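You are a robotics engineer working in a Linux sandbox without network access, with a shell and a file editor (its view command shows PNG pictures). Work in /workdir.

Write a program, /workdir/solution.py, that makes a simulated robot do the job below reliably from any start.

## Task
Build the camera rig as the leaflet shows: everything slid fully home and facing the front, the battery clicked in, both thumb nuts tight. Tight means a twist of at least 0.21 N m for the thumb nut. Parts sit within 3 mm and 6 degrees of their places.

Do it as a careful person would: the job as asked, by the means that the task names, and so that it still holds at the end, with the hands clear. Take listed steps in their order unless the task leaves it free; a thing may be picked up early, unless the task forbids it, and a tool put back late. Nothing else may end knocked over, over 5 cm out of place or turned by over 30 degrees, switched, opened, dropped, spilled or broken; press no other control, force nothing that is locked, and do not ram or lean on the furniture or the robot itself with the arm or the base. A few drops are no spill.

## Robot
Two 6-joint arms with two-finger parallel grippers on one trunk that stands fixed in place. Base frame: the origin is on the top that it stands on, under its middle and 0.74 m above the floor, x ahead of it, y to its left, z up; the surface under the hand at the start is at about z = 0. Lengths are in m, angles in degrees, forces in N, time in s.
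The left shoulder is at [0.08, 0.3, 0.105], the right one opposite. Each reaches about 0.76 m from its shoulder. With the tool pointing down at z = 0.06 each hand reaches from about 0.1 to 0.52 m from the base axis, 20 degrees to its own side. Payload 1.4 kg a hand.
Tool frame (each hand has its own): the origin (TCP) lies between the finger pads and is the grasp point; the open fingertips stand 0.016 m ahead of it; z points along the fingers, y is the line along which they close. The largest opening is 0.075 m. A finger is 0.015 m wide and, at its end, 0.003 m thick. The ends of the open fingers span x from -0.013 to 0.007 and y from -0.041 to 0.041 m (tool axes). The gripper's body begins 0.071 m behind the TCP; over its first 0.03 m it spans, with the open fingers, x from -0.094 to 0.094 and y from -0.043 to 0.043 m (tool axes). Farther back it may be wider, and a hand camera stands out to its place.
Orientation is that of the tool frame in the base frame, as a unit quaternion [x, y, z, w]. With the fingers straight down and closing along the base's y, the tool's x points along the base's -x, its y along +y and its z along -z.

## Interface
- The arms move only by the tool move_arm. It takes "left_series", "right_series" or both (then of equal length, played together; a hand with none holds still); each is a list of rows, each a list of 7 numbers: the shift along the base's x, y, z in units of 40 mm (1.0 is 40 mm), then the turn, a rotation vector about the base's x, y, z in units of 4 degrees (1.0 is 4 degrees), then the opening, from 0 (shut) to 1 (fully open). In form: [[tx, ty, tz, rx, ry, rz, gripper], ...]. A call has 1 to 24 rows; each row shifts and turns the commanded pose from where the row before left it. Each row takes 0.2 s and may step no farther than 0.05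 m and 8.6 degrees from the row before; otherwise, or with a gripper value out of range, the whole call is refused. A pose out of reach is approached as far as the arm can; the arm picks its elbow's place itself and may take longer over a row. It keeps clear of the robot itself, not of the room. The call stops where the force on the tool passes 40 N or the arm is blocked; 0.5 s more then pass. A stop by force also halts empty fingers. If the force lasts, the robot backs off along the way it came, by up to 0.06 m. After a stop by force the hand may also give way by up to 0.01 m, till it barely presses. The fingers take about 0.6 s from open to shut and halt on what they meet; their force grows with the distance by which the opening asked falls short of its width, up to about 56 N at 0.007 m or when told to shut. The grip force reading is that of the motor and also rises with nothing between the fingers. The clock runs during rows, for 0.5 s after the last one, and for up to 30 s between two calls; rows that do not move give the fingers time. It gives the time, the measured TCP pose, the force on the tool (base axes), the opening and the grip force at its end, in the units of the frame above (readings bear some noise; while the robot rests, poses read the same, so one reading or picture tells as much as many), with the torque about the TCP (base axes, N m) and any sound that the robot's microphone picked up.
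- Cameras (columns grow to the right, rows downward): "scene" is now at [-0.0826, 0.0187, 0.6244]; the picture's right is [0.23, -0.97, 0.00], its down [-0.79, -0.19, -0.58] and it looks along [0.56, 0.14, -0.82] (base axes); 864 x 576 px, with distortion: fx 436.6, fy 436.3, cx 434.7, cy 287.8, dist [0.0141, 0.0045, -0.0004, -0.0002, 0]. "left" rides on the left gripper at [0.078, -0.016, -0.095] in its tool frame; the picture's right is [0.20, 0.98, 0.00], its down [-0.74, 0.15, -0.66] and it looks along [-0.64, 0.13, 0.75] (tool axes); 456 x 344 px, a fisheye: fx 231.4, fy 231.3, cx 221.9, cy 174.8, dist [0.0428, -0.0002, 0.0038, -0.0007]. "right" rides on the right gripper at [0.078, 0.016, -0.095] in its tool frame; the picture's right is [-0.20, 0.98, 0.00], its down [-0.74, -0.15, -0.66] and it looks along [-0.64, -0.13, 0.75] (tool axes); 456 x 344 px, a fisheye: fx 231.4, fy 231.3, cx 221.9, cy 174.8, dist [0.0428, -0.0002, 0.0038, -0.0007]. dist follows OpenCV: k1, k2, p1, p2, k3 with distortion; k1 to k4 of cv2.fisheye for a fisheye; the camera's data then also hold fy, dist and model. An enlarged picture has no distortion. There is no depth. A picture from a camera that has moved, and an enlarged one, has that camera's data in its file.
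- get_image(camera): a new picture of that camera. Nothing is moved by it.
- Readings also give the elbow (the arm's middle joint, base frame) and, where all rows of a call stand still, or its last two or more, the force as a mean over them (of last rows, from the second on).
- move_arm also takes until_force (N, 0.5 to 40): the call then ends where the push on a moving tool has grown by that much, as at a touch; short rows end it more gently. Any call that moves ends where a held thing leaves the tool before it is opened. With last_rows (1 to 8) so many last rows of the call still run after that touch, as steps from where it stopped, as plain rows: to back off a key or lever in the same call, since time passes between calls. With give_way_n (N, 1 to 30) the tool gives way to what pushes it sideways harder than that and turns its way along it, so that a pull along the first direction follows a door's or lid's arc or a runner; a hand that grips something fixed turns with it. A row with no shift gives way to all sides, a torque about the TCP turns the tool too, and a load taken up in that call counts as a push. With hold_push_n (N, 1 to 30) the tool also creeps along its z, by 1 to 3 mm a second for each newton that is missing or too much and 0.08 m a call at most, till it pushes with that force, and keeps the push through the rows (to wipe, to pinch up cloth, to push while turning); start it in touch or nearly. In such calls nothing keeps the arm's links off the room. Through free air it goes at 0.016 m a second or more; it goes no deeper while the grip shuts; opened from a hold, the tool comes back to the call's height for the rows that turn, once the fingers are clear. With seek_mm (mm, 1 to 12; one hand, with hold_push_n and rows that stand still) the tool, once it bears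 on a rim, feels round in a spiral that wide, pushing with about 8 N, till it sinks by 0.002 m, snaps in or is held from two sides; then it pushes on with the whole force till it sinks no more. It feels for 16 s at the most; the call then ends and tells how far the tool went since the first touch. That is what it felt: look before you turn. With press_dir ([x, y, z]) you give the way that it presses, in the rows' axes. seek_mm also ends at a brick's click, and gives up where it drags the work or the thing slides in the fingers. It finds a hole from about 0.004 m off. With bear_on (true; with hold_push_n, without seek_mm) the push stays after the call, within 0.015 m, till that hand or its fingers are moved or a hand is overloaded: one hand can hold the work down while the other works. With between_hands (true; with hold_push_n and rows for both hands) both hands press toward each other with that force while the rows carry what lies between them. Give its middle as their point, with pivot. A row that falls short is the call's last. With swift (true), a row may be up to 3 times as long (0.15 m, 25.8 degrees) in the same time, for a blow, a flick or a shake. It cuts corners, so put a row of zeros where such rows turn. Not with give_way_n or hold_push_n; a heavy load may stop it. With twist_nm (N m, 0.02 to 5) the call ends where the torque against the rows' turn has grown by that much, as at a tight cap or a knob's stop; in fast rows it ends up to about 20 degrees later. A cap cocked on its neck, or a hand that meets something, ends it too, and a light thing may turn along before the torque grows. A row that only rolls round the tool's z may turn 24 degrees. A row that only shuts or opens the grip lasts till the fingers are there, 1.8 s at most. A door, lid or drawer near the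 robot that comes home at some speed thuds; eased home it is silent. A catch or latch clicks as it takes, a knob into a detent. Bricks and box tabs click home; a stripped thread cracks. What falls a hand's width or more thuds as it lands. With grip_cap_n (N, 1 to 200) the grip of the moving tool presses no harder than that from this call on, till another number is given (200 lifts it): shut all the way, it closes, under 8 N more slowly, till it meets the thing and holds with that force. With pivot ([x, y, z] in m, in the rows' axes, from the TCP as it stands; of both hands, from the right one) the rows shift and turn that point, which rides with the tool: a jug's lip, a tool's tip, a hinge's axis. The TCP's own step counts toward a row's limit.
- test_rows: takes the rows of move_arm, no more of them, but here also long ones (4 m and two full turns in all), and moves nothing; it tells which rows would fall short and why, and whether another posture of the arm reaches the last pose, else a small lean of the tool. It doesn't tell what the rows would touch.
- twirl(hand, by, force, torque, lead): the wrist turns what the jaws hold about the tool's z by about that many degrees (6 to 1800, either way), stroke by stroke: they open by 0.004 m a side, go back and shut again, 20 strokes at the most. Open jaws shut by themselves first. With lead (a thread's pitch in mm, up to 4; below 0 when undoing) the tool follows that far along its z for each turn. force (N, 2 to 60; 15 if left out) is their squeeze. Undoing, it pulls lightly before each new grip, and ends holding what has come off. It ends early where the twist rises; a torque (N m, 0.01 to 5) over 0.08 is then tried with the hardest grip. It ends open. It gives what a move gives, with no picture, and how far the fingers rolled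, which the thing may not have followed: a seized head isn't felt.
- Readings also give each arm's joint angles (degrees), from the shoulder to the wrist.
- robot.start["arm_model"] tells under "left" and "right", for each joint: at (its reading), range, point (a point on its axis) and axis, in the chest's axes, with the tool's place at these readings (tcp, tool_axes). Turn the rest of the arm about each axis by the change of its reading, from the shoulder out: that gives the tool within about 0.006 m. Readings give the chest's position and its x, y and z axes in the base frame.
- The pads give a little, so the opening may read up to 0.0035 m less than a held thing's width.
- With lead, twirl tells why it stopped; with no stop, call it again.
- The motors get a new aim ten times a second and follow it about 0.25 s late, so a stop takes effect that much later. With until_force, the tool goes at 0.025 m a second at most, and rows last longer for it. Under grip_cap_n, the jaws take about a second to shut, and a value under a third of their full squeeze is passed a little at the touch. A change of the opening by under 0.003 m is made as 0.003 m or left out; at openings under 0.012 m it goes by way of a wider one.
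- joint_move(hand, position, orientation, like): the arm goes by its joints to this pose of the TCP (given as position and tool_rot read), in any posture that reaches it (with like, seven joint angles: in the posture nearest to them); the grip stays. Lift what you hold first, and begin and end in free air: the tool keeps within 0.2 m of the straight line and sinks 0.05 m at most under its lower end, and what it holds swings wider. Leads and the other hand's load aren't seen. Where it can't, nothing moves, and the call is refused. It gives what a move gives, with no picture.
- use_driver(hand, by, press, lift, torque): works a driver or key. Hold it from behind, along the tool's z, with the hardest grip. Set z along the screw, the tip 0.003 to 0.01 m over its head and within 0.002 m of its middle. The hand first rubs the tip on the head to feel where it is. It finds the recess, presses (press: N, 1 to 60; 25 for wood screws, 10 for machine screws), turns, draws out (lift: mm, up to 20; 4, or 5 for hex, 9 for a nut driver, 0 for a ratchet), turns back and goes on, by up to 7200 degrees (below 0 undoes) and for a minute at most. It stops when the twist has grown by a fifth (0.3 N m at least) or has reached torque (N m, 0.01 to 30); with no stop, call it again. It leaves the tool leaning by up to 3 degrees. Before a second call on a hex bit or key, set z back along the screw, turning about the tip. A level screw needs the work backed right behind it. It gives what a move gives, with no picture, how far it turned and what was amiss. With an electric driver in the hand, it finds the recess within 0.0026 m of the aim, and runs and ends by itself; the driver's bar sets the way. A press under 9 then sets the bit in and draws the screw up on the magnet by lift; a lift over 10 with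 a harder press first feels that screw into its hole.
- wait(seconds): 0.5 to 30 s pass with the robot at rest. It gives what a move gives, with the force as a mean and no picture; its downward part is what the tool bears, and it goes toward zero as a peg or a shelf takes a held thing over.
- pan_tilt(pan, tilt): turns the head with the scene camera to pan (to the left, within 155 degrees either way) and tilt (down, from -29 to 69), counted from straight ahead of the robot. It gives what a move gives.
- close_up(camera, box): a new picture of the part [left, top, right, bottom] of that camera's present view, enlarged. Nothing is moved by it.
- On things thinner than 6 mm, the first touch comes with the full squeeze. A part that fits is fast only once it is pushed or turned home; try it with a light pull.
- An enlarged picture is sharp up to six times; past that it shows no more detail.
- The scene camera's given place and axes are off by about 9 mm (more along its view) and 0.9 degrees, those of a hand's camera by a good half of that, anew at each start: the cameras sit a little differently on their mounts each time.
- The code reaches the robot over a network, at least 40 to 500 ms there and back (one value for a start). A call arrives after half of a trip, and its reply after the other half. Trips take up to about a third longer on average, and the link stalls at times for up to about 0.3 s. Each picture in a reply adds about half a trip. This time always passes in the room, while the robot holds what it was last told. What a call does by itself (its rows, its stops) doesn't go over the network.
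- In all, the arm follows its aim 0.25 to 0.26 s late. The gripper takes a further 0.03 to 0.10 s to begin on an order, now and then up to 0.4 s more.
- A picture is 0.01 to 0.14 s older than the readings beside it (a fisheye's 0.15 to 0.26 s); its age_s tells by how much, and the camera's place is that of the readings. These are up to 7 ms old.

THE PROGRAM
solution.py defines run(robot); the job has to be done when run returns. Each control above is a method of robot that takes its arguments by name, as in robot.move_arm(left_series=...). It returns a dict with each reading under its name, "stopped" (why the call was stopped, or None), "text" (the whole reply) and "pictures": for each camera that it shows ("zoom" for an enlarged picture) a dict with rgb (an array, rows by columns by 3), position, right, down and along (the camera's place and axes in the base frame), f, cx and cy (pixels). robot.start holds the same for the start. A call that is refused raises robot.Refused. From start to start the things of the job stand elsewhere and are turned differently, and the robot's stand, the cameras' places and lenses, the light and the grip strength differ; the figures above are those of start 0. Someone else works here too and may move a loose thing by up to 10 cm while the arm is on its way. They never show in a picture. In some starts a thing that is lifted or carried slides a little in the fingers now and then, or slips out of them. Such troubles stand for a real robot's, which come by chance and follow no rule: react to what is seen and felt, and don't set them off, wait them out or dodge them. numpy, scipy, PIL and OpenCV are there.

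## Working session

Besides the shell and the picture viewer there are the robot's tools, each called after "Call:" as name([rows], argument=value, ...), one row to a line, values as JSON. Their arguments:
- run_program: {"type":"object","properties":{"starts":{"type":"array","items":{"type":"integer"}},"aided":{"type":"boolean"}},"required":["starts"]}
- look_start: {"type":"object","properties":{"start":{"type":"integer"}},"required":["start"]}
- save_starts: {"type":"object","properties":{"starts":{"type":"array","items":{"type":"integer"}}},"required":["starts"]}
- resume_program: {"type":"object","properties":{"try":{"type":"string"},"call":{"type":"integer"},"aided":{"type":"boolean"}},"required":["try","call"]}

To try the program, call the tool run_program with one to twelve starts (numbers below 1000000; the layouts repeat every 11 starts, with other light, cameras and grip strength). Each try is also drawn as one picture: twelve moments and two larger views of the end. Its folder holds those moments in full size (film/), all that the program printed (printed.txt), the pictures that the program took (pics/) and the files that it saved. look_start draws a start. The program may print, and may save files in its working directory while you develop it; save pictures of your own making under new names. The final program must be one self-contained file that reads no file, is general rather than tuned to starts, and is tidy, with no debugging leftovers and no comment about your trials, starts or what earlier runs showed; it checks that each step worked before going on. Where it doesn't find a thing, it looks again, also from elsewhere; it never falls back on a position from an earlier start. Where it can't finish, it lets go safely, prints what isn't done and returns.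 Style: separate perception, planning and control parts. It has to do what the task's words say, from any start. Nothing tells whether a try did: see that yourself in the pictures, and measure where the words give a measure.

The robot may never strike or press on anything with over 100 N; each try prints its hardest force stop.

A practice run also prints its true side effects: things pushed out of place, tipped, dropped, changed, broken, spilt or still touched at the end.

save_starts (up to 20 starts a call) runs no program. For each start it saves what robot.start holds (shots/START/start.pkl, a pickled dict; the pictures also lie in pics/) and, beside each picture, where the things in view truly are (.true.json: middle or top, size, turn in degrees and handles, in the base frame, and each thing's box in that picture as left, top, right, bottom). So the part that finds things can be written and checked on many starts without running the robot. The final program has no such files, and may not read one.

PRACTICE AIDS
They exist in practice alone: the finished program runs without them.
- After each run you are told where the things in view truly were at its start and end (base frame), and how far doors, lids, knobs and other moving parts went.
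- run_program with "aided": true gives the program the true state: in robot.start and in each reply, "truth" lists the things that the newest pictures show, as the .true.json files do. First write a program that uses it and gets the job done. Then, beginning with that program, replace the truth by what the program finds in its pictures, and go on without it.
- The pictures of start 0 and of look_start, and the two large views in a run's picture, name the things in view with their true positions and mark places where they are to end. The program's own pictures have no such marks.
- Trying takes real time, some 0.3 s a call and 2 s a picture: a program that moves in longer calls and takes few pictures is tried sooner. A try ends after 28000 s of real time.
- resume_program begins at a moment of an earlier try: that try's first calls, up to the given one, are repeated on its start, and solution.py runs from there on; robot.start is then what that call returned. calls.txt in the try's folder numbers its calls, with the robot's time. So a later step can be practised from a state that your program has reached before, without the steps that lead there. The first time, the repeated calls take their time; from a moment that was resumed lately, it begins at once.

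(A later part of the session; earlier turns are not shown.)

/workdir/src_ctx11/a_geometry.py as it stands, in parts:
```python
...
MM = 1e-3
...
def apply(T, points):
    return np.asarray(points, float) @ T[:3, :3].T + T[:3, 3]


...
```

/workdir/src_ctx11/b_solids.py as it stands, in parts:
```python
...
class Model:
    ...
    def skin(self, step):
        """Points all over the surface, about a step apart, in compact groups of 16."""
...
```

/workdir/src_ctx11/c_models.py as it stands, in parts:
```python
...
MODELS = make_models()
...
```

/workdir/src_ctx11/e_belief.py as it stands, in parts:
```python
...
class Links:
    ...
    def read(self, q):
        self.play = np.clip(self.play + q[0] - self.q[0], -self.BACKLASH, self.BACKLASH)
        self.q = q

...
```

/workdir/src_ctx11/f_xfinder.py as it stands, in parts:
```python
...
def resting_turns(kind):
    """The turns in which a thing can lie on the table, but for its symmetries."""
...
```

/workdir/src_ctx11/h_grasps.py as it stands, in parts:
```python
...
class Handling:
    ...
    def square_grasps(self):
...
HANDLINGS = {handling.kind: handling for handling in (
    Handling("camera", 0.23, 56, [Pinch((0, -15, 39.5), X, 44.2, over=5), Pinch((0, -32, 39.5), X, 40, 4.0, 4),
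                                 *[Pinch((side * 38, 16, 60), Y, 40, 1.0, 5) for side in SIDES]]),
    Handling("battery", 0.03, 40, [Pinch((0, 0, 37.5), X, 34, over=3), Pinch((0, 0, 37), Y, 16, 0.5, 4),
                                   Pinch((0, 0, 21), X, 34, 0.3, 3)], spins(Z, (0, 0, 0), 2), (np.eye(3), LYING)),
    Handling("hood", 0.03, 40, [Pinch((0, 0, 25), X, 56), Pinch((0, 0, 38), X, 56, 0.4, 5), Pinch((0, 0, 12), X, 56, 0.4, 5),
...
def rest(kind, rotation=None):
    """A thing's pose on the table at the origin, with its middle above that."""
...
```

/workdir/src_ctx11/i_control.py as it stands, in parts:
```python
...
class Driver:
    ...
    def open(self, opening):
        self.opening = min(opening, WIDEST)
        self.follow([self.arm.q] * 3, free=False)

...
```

```bash
cd /workdir; cat src/i_scout.py src/h_looks.py; grep -E "grip" runs/073_start124/log.txt | sed -E 's/ +/ /g' | cut -c1-120 | head -12
```

```text
# =====================================================================================
# Control: looking about
# =====================================================================================

class Scout:
    """Moves the head and the hands' cameras about to find the things and to check on them."""

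    CAUTIOUS = ((0.06, 0.13), (0.035, 0.12), (0.02, 0.1))

    def __init__(self, world, drivers):
        self.world, self.drivers, self.finder = world, drivers, Finder(world)

    def survey(self, bodies, tilt=52):
        world = self.world
        self.finder.search(world.scene, [(world.turn_head(pan, tilt), world.scene.pose()) for pan in (45, -45, 0)], bodies)

    def go_to_lookout(self, lookouts):
        """Brings a hand to the best of some lookouts that it can get to."""
        for arm, q in lookouts[:4]:
            driver = self.drivers.use(arm)
            driver.opening = WIDEST
            if driver.way_to(q, self.CAUTIOUS) is not None:
                driver.travel(q, self.CAUTIOUS)
                return arm
        return None

    def look_at(self, body, arms, distance, gap, earlier):
        """Brings a hand to where its camera sees a thing well, from a new side."""
        points = apply(body.pose(), body.model.skin(14 * MM)[:, 0])
        arm = self.go_to_lookout(plan_lookout(self.world, arms, points, np.ones(len(points)), distance, gap, body, earlier))
        if arm is not None:
            earlier.append(arm.camera.pose()[:3, 3])
        return arm

    def look_round(self, arm, view, reach=0.5):
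        """Checks the things on the table that a hand's camera shows, and searches for those that are missed."""
        world, camera = self.world, arm.camera
        distances = {body: np.linalg.norm(body.centre() - camera.pose()[:3, 3]) for body in world.known()
                     if body.parent is None and body.kind != "easel"}
        self.finder.check(view, camera, [body for body in sorted(distances, key=distances.get)
                                         if distances[body] < (reach if body.found_from is None else 0.65)])
        if world.missing():
            self.finder.search(camera, [(view, camera.pose())], world.missing())

    def calibrate(self, arm):
        """Learns an arm's errors from how its camera sees the stand and the things round it."""
        world, stand, earlier, fitted = self.world, self.world.the("stand"), [], 0
        for _ in range(6):
            if self.look_at(stand, [arm], 0.45, 0.07 if fitted == 0 else 0.05, earlier) is None:
                continue
            view = world.picture(arm.camera)
            sighting = Sighting(world, view, arm.camera, stand, stand.pieces())
            if sighting.score > 0.75 and sighting.length > 0.6:
                sighting.believe(stand)
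                self.look_round(arm, view)
                fitted += 1
                if fitted == 2:
                    break
        if not fitted:
            raise Trouble(f"the {arm.hand} hand's camera does not find the stand")

    def start(self):
        """Gets to know the cameras, the arms and the table."""
        world = self.world
        for side, arm in zip((1, -1), world.arms):
            world.find_mount(arm)
            world.look(world.scene, [world.plates], np.array([0.06, side * 0.23, 0]), 0.07)
        landmarks = [world.the("stand"), world.the("easel")]
        self.survey(landmarks, 48)
        for arm, driver in self.drivers.items():
            driver.withdraw(max(0.0, 0.19 - arm.tool.pose()[2, 3]) * Z)
        if landmarks[0].astray:
            self.survey([body for body in landmarks if body.astray], 42)
        for driver in self.drivers.values():
            driver.park(self.CAUTIOUS)
        self.survey(world.missing())
        if landmarks[0].astray:
            raise Trouble("the stand is not to be seen")
        for arm in world.arms:
            self.calibrate(arm)

    def make_sure(self):
        """Looks from another side at each thing that has been seen from one side only."""
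        world, eyes = self.world, {}
        for _ in world.bodies:
            body = next((body for body in world.known() if body.found_from is not None), None)
            if body is None:
                break
            earlier = eyes.setdefault(body, [body.found_from])
            arm = self.look_at(body, world.arms, 0.4, 0.05, earlier)
            if arm is not None:
                self.look_round(arm, world.picture(arm.camera))
            if arm is None or len(earlier) > 2:
                body.found_from = None

    def find_missing(self, rounds):
        """Looks from place after place till nothing is missed."""
        world, earlier = self.world, []
        self.make_sure()
        for round_ in range(rounds):
            if not world.missing():
                break
            if round_ == 5:
                self.finder.unseen[:], world.mistakes = 1, []
                for body in world.missing():
                    body.tumbled = body.kind in HANDLINGS
            if round_ % 4 == 1:
                self.survey(world.missing())
            else:
                weights = self.finder.prospects() + 1e-9
                arm = self.go_to_lookout(plan_lookout(world, world.arms, Finder.FIELD, weights, 0.45, 0.05, None, earlier[-2:]))
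                if arm is not None:
                    earlier.append(arm.camera.pose()[:3, 3])
                    self.look_round(arm, world.picture(arm.camera))
            self.make_sure()
        self.finder.unseen[:] = 1

    def overlook(self, body, hold):
        """Looks from above a grasp at a thing and its neighbours; tells whether all is as it was planned for."""
        world, arm, driver = self.world, hold.arm, self.drivers.use(hold.arm)
        before = {other: other.pose() for other in world.known() if np.linalg.norm(other.centre() - body.centre()) < 0.2}
        tool = body.pose() @ hold.tool() @ shift(z=-0.05)
        driver.opening = WIDEST
        driver.travel(plan_overlook(driver.space(), tool))
        self.look_round(arm, world.picture(arm.camera), 0.35)
        earlier = [arm.camera.pose()[:3, 3]]
        for attempt in range(3):
            if body.astray or body.certainty > Finder.SURE:
                break
            looker = self.look_at(body, world.arms, 0.3, 0.03, earlier) if attempt else arm
            if looker is not None:
                self.finder.reconsider(looker.camera, body)
        body.certainty, body.found_from = 2 * Finder.SURE, None
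        gaps = np.array([pose_gap(T, other.pose()) for other, T in before.items()])
        return not any(other.astray for other in before) and (gaps < [8 * MM, 8 * DEG]).all()


# =====================================================================================
# Planning: where to look from
# =====================================================================================

def plan_lookout(world, arms, points, weights, distance, gap, subject=None, earlier=()):
    """An arm, and a posture high in free air, from which its camera sees the most of some points.

    They are best seen from about the given distance, and not from the side of an earlier eye.
    """
    random, options = np.random.default_rng([world.setbacks, len(earlier), len(points)]), []
    heaviest = np.argsort(-weights)[:120]
    points, weights = points[heaviest], weights[heaviest] / weights[heaviest].sum()
    middle = weights @ points
    for arm in arms:
        limits = np.array([110, 180, 180, 180, 50, 110]) * DEG
        low, high = np.maximum(arm.kinematics.low + 10 * DEG, -limits), np.minimum(arm.kinematics.high - 10 * DEG, limits)
        q = random.uniform(low, high, (40000, 6))
        tools = arm.true_tool(q)
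        fits = (tools[:, 2, 3] > 0.15) & (tools[:, 2, 3] < 0.35) & (tools[:, 2, 2] < 0) & (arm.kinematics.outreach(q) > 0.12)
        q, tools = q[fits], tools[fits]
        cameras = tools @ arm.camera.local
        ways = points - cameras[:, None, :3, 3]
        lengths = np.linalg.norm(ways, axis=2)
        ways /= lengths[..., None]
        ahead = unit(cameras[:, :3, 2] - 0.15 * cameras[:, :3, 1])
        worth = np.clip(((ways @ ahead[..., None])[..., 0] - 0.78) / 0.1, 0, 1) * (ways[..., 2] < -0.45) * (ways[..., 2] > -0.97)
        worth *= weights / (1 + (lengths / distance) ** 4)
        for eye in earlier:
            worth *= np.clip(np.linalg.norm(unit(cameras[:, :3, 3] - middle) - unit(eye - middle), axis=1) / 0.7, 0.05, 1)[:, None]
        worth /= (1 + 0.3 * stride(arm.q, q))[:, None]
        space = Space(arm, world.obstacles_when_parked(arm, []), world.wall, WIDEST)
        best = np.argsort(-worth.sum(1))[:400]
        best = best[space.height(q[best]) > 0.15][:200]
        screens = [(body.model, body.pose()) for body in world.known() if body is not subject] + [(POLE, np.eye(4))]
        for i in best[space.clearance(q[best], gap + MM) > gap][:20] if len(best) else ():
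            fingers = [(model, tools[i] @ local) for model, local in arm.hand_pieces(WIDEST)[:2]]
            options.append((worth[i] @ unhidden(screens + fingers, cameras[i, :3, 3], points), arm, q[i]))
    return [option[1:] for option in sorted(options, key=lambda option: -option[0]) if option[0] > 0]


def plan_overlook(space, tool):
    """A posture above a tool's pose, clear of the things on the table if that can be had."""
    arm = space.arm
    inward = unit((arm.kinematics.base - tool[:3, 3]) * [1, 1, 0])
    rise = max(0.0, 0.125 - space.height(arm.posture_for(tool[None])[0])[0])
    postures, costs = [], []
    for share, nearer in itertools.product((1.0, 0.7, 0.4, 0.0), (0.0, 0.04, 0.08)):
        q = arm.posture_for(pose(share * rise * Z + nearer * inward) @ tool)[0]
        postures.append(np.clip(q, arm.kinematics.low + 4 * DEG, arm.kinematics.high - 4 * DEG))
        costs.append(0.05 * (1 - share) + 0.2 * nearer + 0.2 * stride(q, postures[-1]) + 0.3 * max(0.0, 35 * DEG - q[2]))
    postures = np.array(postures)
    return postures[(np.array(costs) - 3 * space.clearance(postures, 0.025)).argmin()]
12 search scene missing ['holder', 'filter', 'camera', 'battery', 'hood', 'grip', 'grip', 'bar', 'nut', 'nut', 'light', 
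27 trials s grip [T0/0 g0.72 f1.03 e22]
27 accept grip T1/0 cert 16 [ 0.27 -0.21 0.05]
37 trials s grip [T0/1 g0.69 f1.04 e23] [F29/1 g0.44 f0.57 e-5]
37 accept grip T1/1 cert 16 [0.82 0.28 0.05]
71 see l grip 1.05 347mm [-0.7 -0.6 3.4 -0.1 0.0 0.2] 
71 bear_out grip ok
71 bear_out grip open
87 see r grip 1.11 345mm [-1.5 -1.6 1.2 -0.1 -0.0 1.9] 
95 see l grip 1.13 346mm [-0.5 0.8 1.0 0.1 0.3 0.5] 
95 bear_out grip ok
99 see l grip 0.98 346mm [-0.1 -0.5 -0.6 -0.2 0.3 0.1] 
```

```bash
cd /workdir; cat src/f_xfinder.py
```

```text
# =====================================================================================
# Perception: finding the things that are astray
# =====================================================================================

IN_HOLDER = shift(z=5 * MM)


def resting_turns(kind):
    """The turns in which a thing can lie on the table, but for its symmetries."""
    model, symmetries = MODELS[kind], symmetries_of(kind)[:, :3, :3]
    middle, planes = model.skin(7 * MM).mean((0, 1)), ConvexHull(model.corners).equations
    heights = -(planes[:, :3] @ middle + planes[:, 3])
    downs = []
    for i in np.argsort(heights):
        stable = (planes[:, :3] @ (middle + heights[i] * planes[i, :3]) + planes[:, 3]).max() < 0.3 * MM
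        if stable and all((symmetries @ down @ planes[i, :3]).max() < math.cos(20 * DEG) for down in downs):
            downs.append(planes[i, :3])
    return [Rotation.align_vectors([-Z], [down])[0].as_matrix() for down in downs]


def symmetries_of(kind):
    if kind in HANDLINGS:
        return HANDLINGS[kind].symmetries
    return spins(Z, (0, 0, 0), 2 if kind.endswith("holder") else 1)


def alike(kind, A, B, angle):
    """Whether two poses show a thing in about the same place and way."""
    model = MODELS[kind]
    cosine = (np.trace(A[:3, :3].T @ B[:3, :3] @ symmetries_of(kind)[:, :3, :3], axis1=1, axis2=2).max() - 1) / 2
    return cosine > math.cos(angle) and np.linalg.norm(apply(A, model.centre) - apply(B, model.centre)) < angle * model.radius


def suppose(frame, model, parent, local, shift_mm, yaw_deg, firm):
    """Puts a frame at a pose that is doubtful along the table; a firm one is sure in its height and tilt."""
    tilt = 0.1 if firm else 3.0
    frame.place(parent, local, np.zeros(6))
    frame.loosen(spread_of([shift_mm, shift_mm, 0.15 if firm else 1.5], [tilt, tilt, yaw_deg]),
                 pose(model.centre, frame.pose()[:3, :3].T))


class Trial(NamedTuple):
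    """A guess that has been fitted to a picture."""
    body: Body
    guess: Guess
    sighting: Sighting
    evidence: float


class Finder:
    """Guesses from full pictures where things are, and tries the guesses on enlarged ones."""

    PROMISING, CONVINCING, FITTING, SURE = 0.2, 0.2, 0.75, 8.0
    FIELD = np.array([(x, y, 0.02) for x in np.arange(-0.04, 0.85, 0.04) for y in np.arange(-0.84, 0.85, 0.04)])

    def __init__(self, world):
        self.world, self.patterns = world, {}
        self.probe = Frame(world.belief, None, np.eye(4), np.zeros(6))
        self.unseen = np.ones(len(self.FIELD))

    def within_reach(self, points, slack):
        bases = np.array([arm.kinematics.base for arm in self.world.arms])
        away = np.linalg.norm((points[:, None] - bases)[..., :2], axis=2).min(1)
        return (away < 0.8 + slack) & (away > 0.11 - slack) & (points[:, 0] > -0.1)

    def shape_of(self, body):
        """The name of the model by which a thing is searched."""
        filter_ = self.world.the("filter")
        return "filled_holder" if body.kind == "holder" and filter_.astray and not filter_.tumbled else body.kind

    def patterns_of(self, body):
        shape = self.shape_of(body)
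        if (shape, body.tumbled) not in self.patterns:
            if shape not in HANDLINGS:
                poses = [np.eye(4)]
            else:
                poses = [rest(shape, R) for R in (resting_turns(shape) if body.tumbled else HANDLINGS[shape].rests)]
            repeats = [np.isclose(symmetries_of(shape)[:, :3, :3] @ T[2, :3] @ T[2, :3], 1, atol=0.01).sum() for T in poses]
            self.patterns[shape, body.tumbled] = [Pattern(MODELS[shape], T, 360 // count if count < 3 else 1)
                                                  for T, count in zip(poses, repeats)]
        return self.patterns[shape, body.tumbled]

    def guesses(self, body, view, camera_pose, allowed):
        found = [guess for pattern in self.patterns_of(body) for guess in pattern.search(view, camera_pose, allowed)]
        return sorted(found, key=lambda guess: -guess.score)

    def plausible(self, body, T, camera, eye):
        """Whether a thing could stand at a pose, and would show from an eye."""
        world, model = self.world, MODELS[self.shape_of(body)]
        points = apply(T, model.skin(14 * MM)[:, ::2].reshape(-1, 3))
        if body.kind == "easel":
            stand = apply(inv(T), world.the("stand").centre())
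            return T[:3, 1] @ T[:3, 3] > 0 and -0.5 < stand[1] < -0.12 and abs(stand[0]) < 0.3
        centre = apply(T, model.centre)
        if any(kind == body.kind and np.linalg.norm(place - centre) < 0.02 for kind, place in world.mistakes):
            return False
        if not self.within_reach(centre[None], 0.01)[0]:
            return False
        for other in world.known():
            if (other.model.distance(apply(inv(other.pose()), points)) < 0).mean() > 0.12:
                return False
        return T[:, 3] @ world.wall > 0.07 and unhidden(world.screens(camera), eye, points).mean() > 0.5

    def try_pose(self, view, camera, model, parent, T, firm):
        suppose(self.probe, model, parent, T, 2.5, 6 if parent is None else 2, firm)
        return Sighting(self.world, view, camera, self.probe, [(model, np.eye(4))])

    def trials(self, body, view, camera, centre):
        """The fits of the likeliest poses of a thing round a point, and of the best one turned about."""
        shape = self.shape_of(body)
        model, chosen = MODELS[shape], []

        def near(points, slack):
            return np.linalg.norm((points - centre)[:, :2], axis=1) < 0.02 + 0.2 * model.radius + slack

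        def add(guess):
            if not any(alike(shape, guess.pose, other.pose, 25 * DEG) for other in chosen):
                chosen.append(guess)

        guesses = self.guesses(body, view, camera.pose(), near)
        for guess in guesses[:200]:
            if guess.score > 0.6 * guesses[0].score and len(chosen) < 3 + 4 * body.tumbled:
                add(guess)
        if chosen:
            middle = pose(apply(chosen[0].pose, model.centre))
            add(chosen[0]._replace(pose=middle @ turn(Z, math.pi) @ inv(middle) @ chosen[0].pose))
        chosen = [guess for guess in chosen if self.plausible(body, guess.pose, camera, camera.pose()[:3, 3])]
        sightings = [self.try_pose(view, camera, model, None, guess.pose, not body.tumbled) for guess in chosen]
        return [Trial(body, guess, sighting, sighting.evidence) for guess, sighting in zip(chosen, sightings) if sighting.shown]

    def accept(self, trial, rivals):
        world, body = self.world, trial.body
        filled = self.shape_of(body) != body.kind
        suppose(body, body.model, None, trial.guess.pose, 40, 20, not body.tumbled)
        trial.sighting.believe(body)
        body.astray, body.joint = False, None
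        body.certainty = min([trial.evidence - rival.evidence for rival in rivals] + [2 * self.SURE])
        body.found_from = None if body.kind in ("stand", "easel") else trial.sighting.camera.pose()[:3, 3]
        if filled:
            filter_ = world.the("filter")
            filter_.place(body, IN_HOLDER, spread_of([0.7, 0.4, 0.4], [0.7, 0.3, 0.5]))
            filter_.attach(None)
            filter_.astray, filter_.certainty = False, body.certainty

    def examine(self, camera, bodies, centre, bias=None):
        """Decides by an enlarged picture which of some things stands at a point, and how.

        A bias is a pose and the evidence that there is for it already.
        """
        view = self.world.picture(camera, centre, max(body.model.radius for body in bodies) + 0.025)
        trials = [trial for body in bodies for trial in self.trials(body, view, camera, centre)]
        if bias is not None:
            trials = [trial._replace(evidence=trial.evidence + bias[1] * alike(trial.body.kind, trial.guess.pose, bias[0], 45 * DEG))
                      for trial in trials]
        best = max(trials, key=lambda trial: trial.evidence, default=None)
        if best is None or best.guess.score < self.CONVINCING or best.sighting.score < self.FITTING:
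            return False
        self.accept(best, [trial for trial in trials if trial.body is not best.body
                           or not alike(best.body.kind, trial.guess.pose, best.guess.pose, 45 * DEG)])
        return True

    def reconsider(self, camera, body):
        """Weighs once more which way a thing faces."""
        body.astray, found_from = True, body.found_from
        self.examine(camera, [body], body.centre(), (body.pose(), body.certainty))
        body.astray, body.found_from = False, found_from

    def recall(self, camera, body):
        """Looks for a missed thing where it was, farther home on its host, and for the filter in its holder."""
        places = [(body.parent, body.local)]
        if body.joint is not None:
            places += [(body.parent, body.joint.at(short * MM)) for short in {0, body.joint.last_stretch}]
        if body.kind == "filter" and not self.world.the("holder").astray:
            places.append((self.world.the("holder"), IN_HOLDER))
        best = None
        for parent, local in places:
            centre = apply(local if parent is None else parent.pose() @ local, body.model.centre)
            if camera is self.world.scene or camera.sees(centre, 30):
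                view = self.world.picture(camera, centre, body.model.radius + 0.025)
                sighting = self.try_pose(view, camera, body.model, parent, local, not body.tumbled)
                if sighting.shown and sighting.score > 0.85 and (best is None or sighting.evidence > best[0].evidence):
                    best = sighting, parent, local
        if best is not None:
            suppose(body, body.model, *best[1:], 5, 5, not body.tumbled)
            best[0].believe(body)
            body.attach(None if body.joint is None else body.parent)
            body.astray = False

    def search(self, camera, shots, bodies):
        """Searches full pictures, each given with its camera's pose, for some missed things."""
        for body in bodies:
            if body.was_seen():
                self.recall(camera, body)
        leads = [(guess, body.kind, T[:3, 3]) for body in {body.kind: body for body in bodies if body.astray}.values()
                 for view, T in shots for guess in self.guesses(body, view, T, self.within_reach)[:100]
                 if guess.score > self.PROMISING]
        leads.sort(key=lambda lead: (lead[1] != "stand", lead[1] != "easel", -lead[0].score))
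        centres = np.array([apply(guess.pose, MODELS[kind].centre) for guess, kind, _ in leads]).reshape(-1, 3)
        open_, failures = np.ones(len(leads), bool), dict.fromkeys(INVENTORY, 0)
        for i, (guess, kind, eye) in enumerate(leads):
            wanted = {body.kind: body for body in bodies if body.astray}
            if not (open_[i] and kind in wanted and failures[kind] < 5):
                continue
            close = np.linalg.norm((centres - centres[i])[:, :2], axis=1) < 0.015 + 0.2 * MODELS[kind].radius
            kinds = {leads[j][1] for j in np.flatnonzero(close & open_) if leads[j][0].score > 0.6 * guess.score}
            open_ &= ~(close & np.array([lead[1] == kind and np.array_equal(lead[2], eye) for lead in leads]))
            if self.plausible(wanted[kind], guess.pose, camera, eye):
                open_ &= ~(close & np.array([lead[1] in kinds for lead in leads]))
                failures[kind] += not self.examine(camera, [wanted[other] for other in sorted(kinds & set(wanted))], centres[i])
        for view, T in shots:
            local = apply(inv(T), self.FIELD)
            shown = view.shows(view.project(local), 15) & (local[:, 2] > 0.05)
            shown &= np.linalg.norm(local, axis=1) < 2.3 * T[2, 3]
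            self.unseen[shown & unhidden(self.world.screens(camera), T[:3, 3], self.FIELD)] *= 0.15

    def check(self, view, camera, bodies):
        """Refines things by a full picture; those that neither it nor an enlarged one shows in their places are missed."""
        world = self.world
        for body in bodies:
            if camera.sees(body.centre(), 20) and not body.astray:
                if body.found_from is not None:
                    self.bear_out(camera, body)
                    continue
                sighting = world.observe(view, camera, body)
                if sighting.shown and not sighting.good and sighting.length > 3 * body.model.radius:
                    sighting = world.look_at(camera, body)
                    if sighting.shown and not sighting.good:
                        world.lose(body)

    def bear_out(self, camera, body):
        """Tries whether a thing that was found from one side shows from another, too."""
        world, centre = self.world, body.centre()
        if unit(camera.pose()[:3, 3] - centre) @ unit(body.found_from - centre) < math.cos(20 * DEG):
            view = world.picture(camera, centre, body.model.radius + 0.025)
            sighting = world.best_sighting(view, camera, body)
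            if sighting.shown and sighting.length > 3 * body.model.radius:
                if sighting.score > 0.72:
                    sighting.believe(body)
                    body.found_from = None
                    world.on_table.append(centre[:2])
                elif sighting.score < 0.6:
                    world.lose(body)

    def prospects(self):
        """How likely each point of the field is to show something that is missed."""
        world, likely = self.world, np.zeros(len(self.FIELD))
        for body in world.missing():
            middle, width = (body.centre(), 0.1) if body.was_seen() else (world.the("stand").centre(), 0.45)
            likely += 1 / (1 + (np.linalg.norm((self.FIELD - middle)[:, :2], axis=1) / width) ** 8)
        for body in world.known():
            likely *= body.model.box_distance(apply(inv(body.pose()), self.FIELD * [1, 1, 0])) > 0.01
        return likely * self.unseen * self.within_reach(self.FIELD, 0) * (self.FIELD @ world.wall[:3] + world.wall[3] > 0.15)
```

```bash
cd /workdir; sed -n '/^def make_models/,/^def make_finger/p' src/c_models.py; cat > dev/t33.py <<'E'
exec(open('dev/c1.py').read())
for k in HANDLINGS:
    m=MODELS[k]; mid=m.skin(7*MM).mean((0,1))
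    print(k,[( (R.T@-Z).round(2).tolist(), round(apply(rest(k,R),mid)[2]*1e3)) for R in resting_turns(k)], len(HANDLINGS[k].square_grasps()))
E
python3 dev/t33.py
```

```text
def make_models():
    """Each thing's shape; the undrawn solids hide and collide but give no edges."""
    stand = [box(90, 65, (0, 11.5), DARK, 1.5), box(125, (-15.5, 32.1), (31, 40), GREY, 0.7),
             box(28.2, (-63.3, -15.5), (31, 40), GREY, 0.7), Drum((0, 5, 11), (0, 5, 31), 16, DARK, drawn=False),
             *shoe(0, 40, 27.6, 15.7, 20.5, -16.5, 27.2, 32.1, 8.2, 4.5),
             *[Drum((side * 105, 5, 40), (side * 105, 5, 164), 4, GREY, bevel=0.7) for side in SIDES]]
    bar = [box(125, (-5, 27), (0, 12), GREY, 0.5)]
    for side in SIDES:
        bar += [box(span(side, 29.5, 60.5), (-27, -5), (0, 12), GREY, 0.5),
                Drum((side * 105, 11, -0.02), (side * 105, 11, 12.02), 4.7, STEEL, bevel=0),
                *shoe(side * 45, 12, 15.5, 6.7, 11.5, 0, 22.3, 26.2, 6.2, 4)]
    camera = [box(50, (-4, 36), (10, 42), DARK, 1), box((-50, 10.5), (-4, 36), (42, 69.5), WHITE, 1),
              box((45.1, 50), (-4, 36), (42, 69.5), WHITE, 0.5), box((10.5, 45.1), (-4, 7.6), (42, 69.5), WHITE, 0.5),
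              box((10.5, 45.1), (24.3, 36), (42, 69.5), WHITE, 0.5), box(35.5, (36, 36.6), (16, 59.7), DARK, 0),
              Drum((0, -39, 39.5), (0, -22, 39.5), 20, SLATE, bevel=1),
              Drum((0, -22, 39.5), (0, -4, 39.5), 22.1, DARK, bevel=1),
              Drum((-16.3, 22.4, 69.5), (-16.3, 22.4, 71), 9, DARK), Drum((-36.2, 9.7, 69.5), (-36.2, 9.7, 71.3), 4.5, RED),
              box(19.2, (-6, 38), (0, 4.2), DARK, 0.5), box(14, (-4, 36), (4.2, 10), DARK, drawn=False)]
    hood = [*[box(span(side, 24.7, 28), 15, (0, 50), DARK) for side in SIDES],
            box(24.7, 15, (0, 3.3), DARK), box(24.7, 15, (46.7, 50), DARK),
            Drum((0, -1.2, 25), (0, 14.5, 25), 23.5, DARK, bore=20.2)]
    light = [box(29, (-4.8, 13.5), (16, 59.6), DARK, 1.5), box(23, (-5.1, -4.8), (21, 57), (225, 215, 180), 0),
             box(29, (-13.5, -4.8), (16, 20.3), DARK), *shoe_foot(1.7)]
    for side in SIDES:
        light += [box(span(side, 25.4, 29), (-13.5, -4.8), (20.3, 59), DARK),
                  box(span(side, 21, 25.4), (-13.5, -9.6), (20.3, 59), DARK)]
    microphone = [Drum((0, -42, 34), (0, -1.7, 34), 9.1, GREY, bevel=1), Drum((0, -1.7, 34), (0, 14.5, 34), 13.5, RED, bevel=1),
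                  Drum((0, 14.5, 34), (0, 42, 34), 10.2, SLATE, bevel=1), box(5, (1, 11), (14, 22), RED, drawn=False),
                  *shoe_foot(5.8)]
    holder = [box(36, 20, (0, 4.2), PINE, 0.7)]
    for side in SIDES:
        holder += [box(36, span(side, 2.6, 12), (4.2, 22), PINE, 0.7), box(span(side, 26, 36), 2.6, (4.2, 22), PINE, 0.7)]
    plates = []
    for side in SIDES:
        outline = ((-35, 300), (35, 300), (35, 205.3), (30, 200.3), (-30, 200.3), (-35, 205.3))
        plates += [slab([(60 + x, side * y) for x, y in outline], (-1, 0.1), STEEL, 0),
                   Drum((60, side * 300, 0), (60, side * 300, 160), 46, STEEL, drawn=False),
                   *[Drum((x, side * y, -1), (x, side * y, 0.11), 2.8, TABLE_COLOUR, bevel=0)
                     for x in (40, 80) for y in (210, 250)]]
    board = [(x, y + 0.87 * back, z - 0.5 * back) for x in (-210, 210) for y, z in ((-97, 144), (55, 405)) for back in (0, 2)]
    easel = [Block(board, WHITE, 0), box(228, (-111, 113), (131, 138.5), PINE, 1), box(210, (-94, 99), (138.5, 141), GREY, 0),
             *[box(span(side, 209, 220), (-99, 107), (0, 131), PINE, 1) for side in SIDES],
             Block([(x, y, z) for x in (-170, 170) for y, z in ((-88, 141), (52, 385), (99, 141))], GREY, drawn=False)]
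    shapes = dict(
        stand=stand, bar=bar, camera=camera, hood=hood, light=light, microphone=microphone, holder=holder,
        plates=plates, easel=easel,
        filled_holder=holder + [box(25, 2.1, (5, 49), ORANGE), box(13, 2.1, (49, 63), ORANGE, 0.7)],
        windshield=[Drum((0, -15, 15.5), (0, 24.5, 15.5), 15.7, BLUE, bore=9.3, bevel=0),
                    Drum((0, 0, 15.5), (0, 26, 15.5), 14.3, BLUE, bore=10.1, bevel=0), Ball((0, -26, 15.5), (0, -4, 15.5), 15.7, BLUE),
                    Drum((0, -26.05, 15.5), (0, -25, 15.5), 1, (10, 15, 25), bevel=0)],
        filter=[box(25, 2.1, (0, 44), ORANGE), box(13, 2.1, (44, 58), ORANGE, 0.7)],
        battery=[box(17, 8, (0, 28.6), DARK, 0.7), box(17, 8, (28.6, 43), GREEN, 1.2)],
        grip=[Drum((0, 0, 0), (0, 0, 95), 14.5, WOOD, bore=4.8, bevel=1.4)],
        nut=[Drum((0, 0, 6), (0, 0, 15), 14.2, BRASS, bore=4, bevel=1.2), Drum((0, 0, 0), (0, 0, 6), 8.5, BRASS, bore=4)])
    return {name: Model(solids) for name, solids in shapes.items()}


def make_finger(side):
camera [([0.0, 1.0, 0.03], 28), ([0.02, -0.02, 1.0], 33), ([0.0, 0.0, -1.0], 38), ([0.0, -0.51, -0.86], 40), ([0.76, -0.65, -0.0], 46), ([-0.76, -0.65, -0.0], 47), ([0.59, -0.74, -0.34], 48), ([0.0, -1.0, -0.0], 48), ([-0.59, -0.74, -0.34], 48), ([0.58, -0.74, 0.34], 49), ([1.0, 0.0, -0.0], 50), ([-0.58, -0.74, 0.34], 50), ([-1.0, 0.0, -0.0], 50)] 156
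battery [([0.0, -1.0, -0.0], 8), ([1.0, 0.0, -0.0], 17), ([0.0, 0.0, 1.0], 20), ([0.0, 0.0, -1.0], 23)] 216
hood [([0.0, 1.0, -0.0], 13), ([0.0, -1.0, -0.0], 17), ([0.0, 0.0, 1.0], 25), ([-1.0, 0.0, -0.0], 28)] 432
grip [([0.0, 1.0, -0.0], 14), ([0.0, 0.0, -1.0], 47), ([0.0, 0.0, 1.0], 48)] 192
bar [([0.0, 0.0, -1.0], 7), ([0.0, 0.0, 1.0], 11), ([0.0, 1.0, -0.0], 21), ([0.0, -1.0, -0.0], 33), ([1.0, 0.0, -0.0], 123), ([-1.0, 0.0, -0.0], 127)] 100
nut [([0.0, 0.0, 1.0], 5), ([0.0, 0.0, -1.0], 10), ([0.63, 0.36, -0.69], 11), ([0.87, 0.5, -0.0], 12)] 144
light [([0.0, -1.0, -0.0], 13), ([0.0, 1.0, -0.0], 14), ([0.0, 0.0, 1.0], 26), ([1.0, 0.0, -0.0], 28), ([-1.0, 0.0, -0.0], 30), ([0.64, 0.0, -0.76], 31), ([-0.64, 0.0, -0.76], 33), ([0.0, 0.0, -1.0], 33)] 298
microphone [([-0.99, 0.0, -0.11], 13), ([0.99, 0.0, -0.11], 13), ([-0.5, 0.0, 0.87], 18), ([0.5, 0.0, 0.87], 18), ([0.0, 0.0, 1.0], 19), ([0.0, -0.56, -0.83], 28), ([0.0, 0.0, -1.0], 29), ([0.0, 0.68, -0.73], 30), ([0.0, 1.0, -0.0], 39), ([0.0, -1.0, -0.0], 45)] 201
filter [([0.0, 1.0, -0.0], 2), ([1.0, 0.0, -0.0], 24), ([0.0, 0.0, -1.0], 28), ([0.76, 0.0, 0.65], 28), ([0.0, 0.0, 1.0], 30)] 250
windshield [([0.87, 0.0, 0.5], 15), ([0.0, 1.0, -0.0], 25), ([0.0, -1.0, -0.0], 27)] 144
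```

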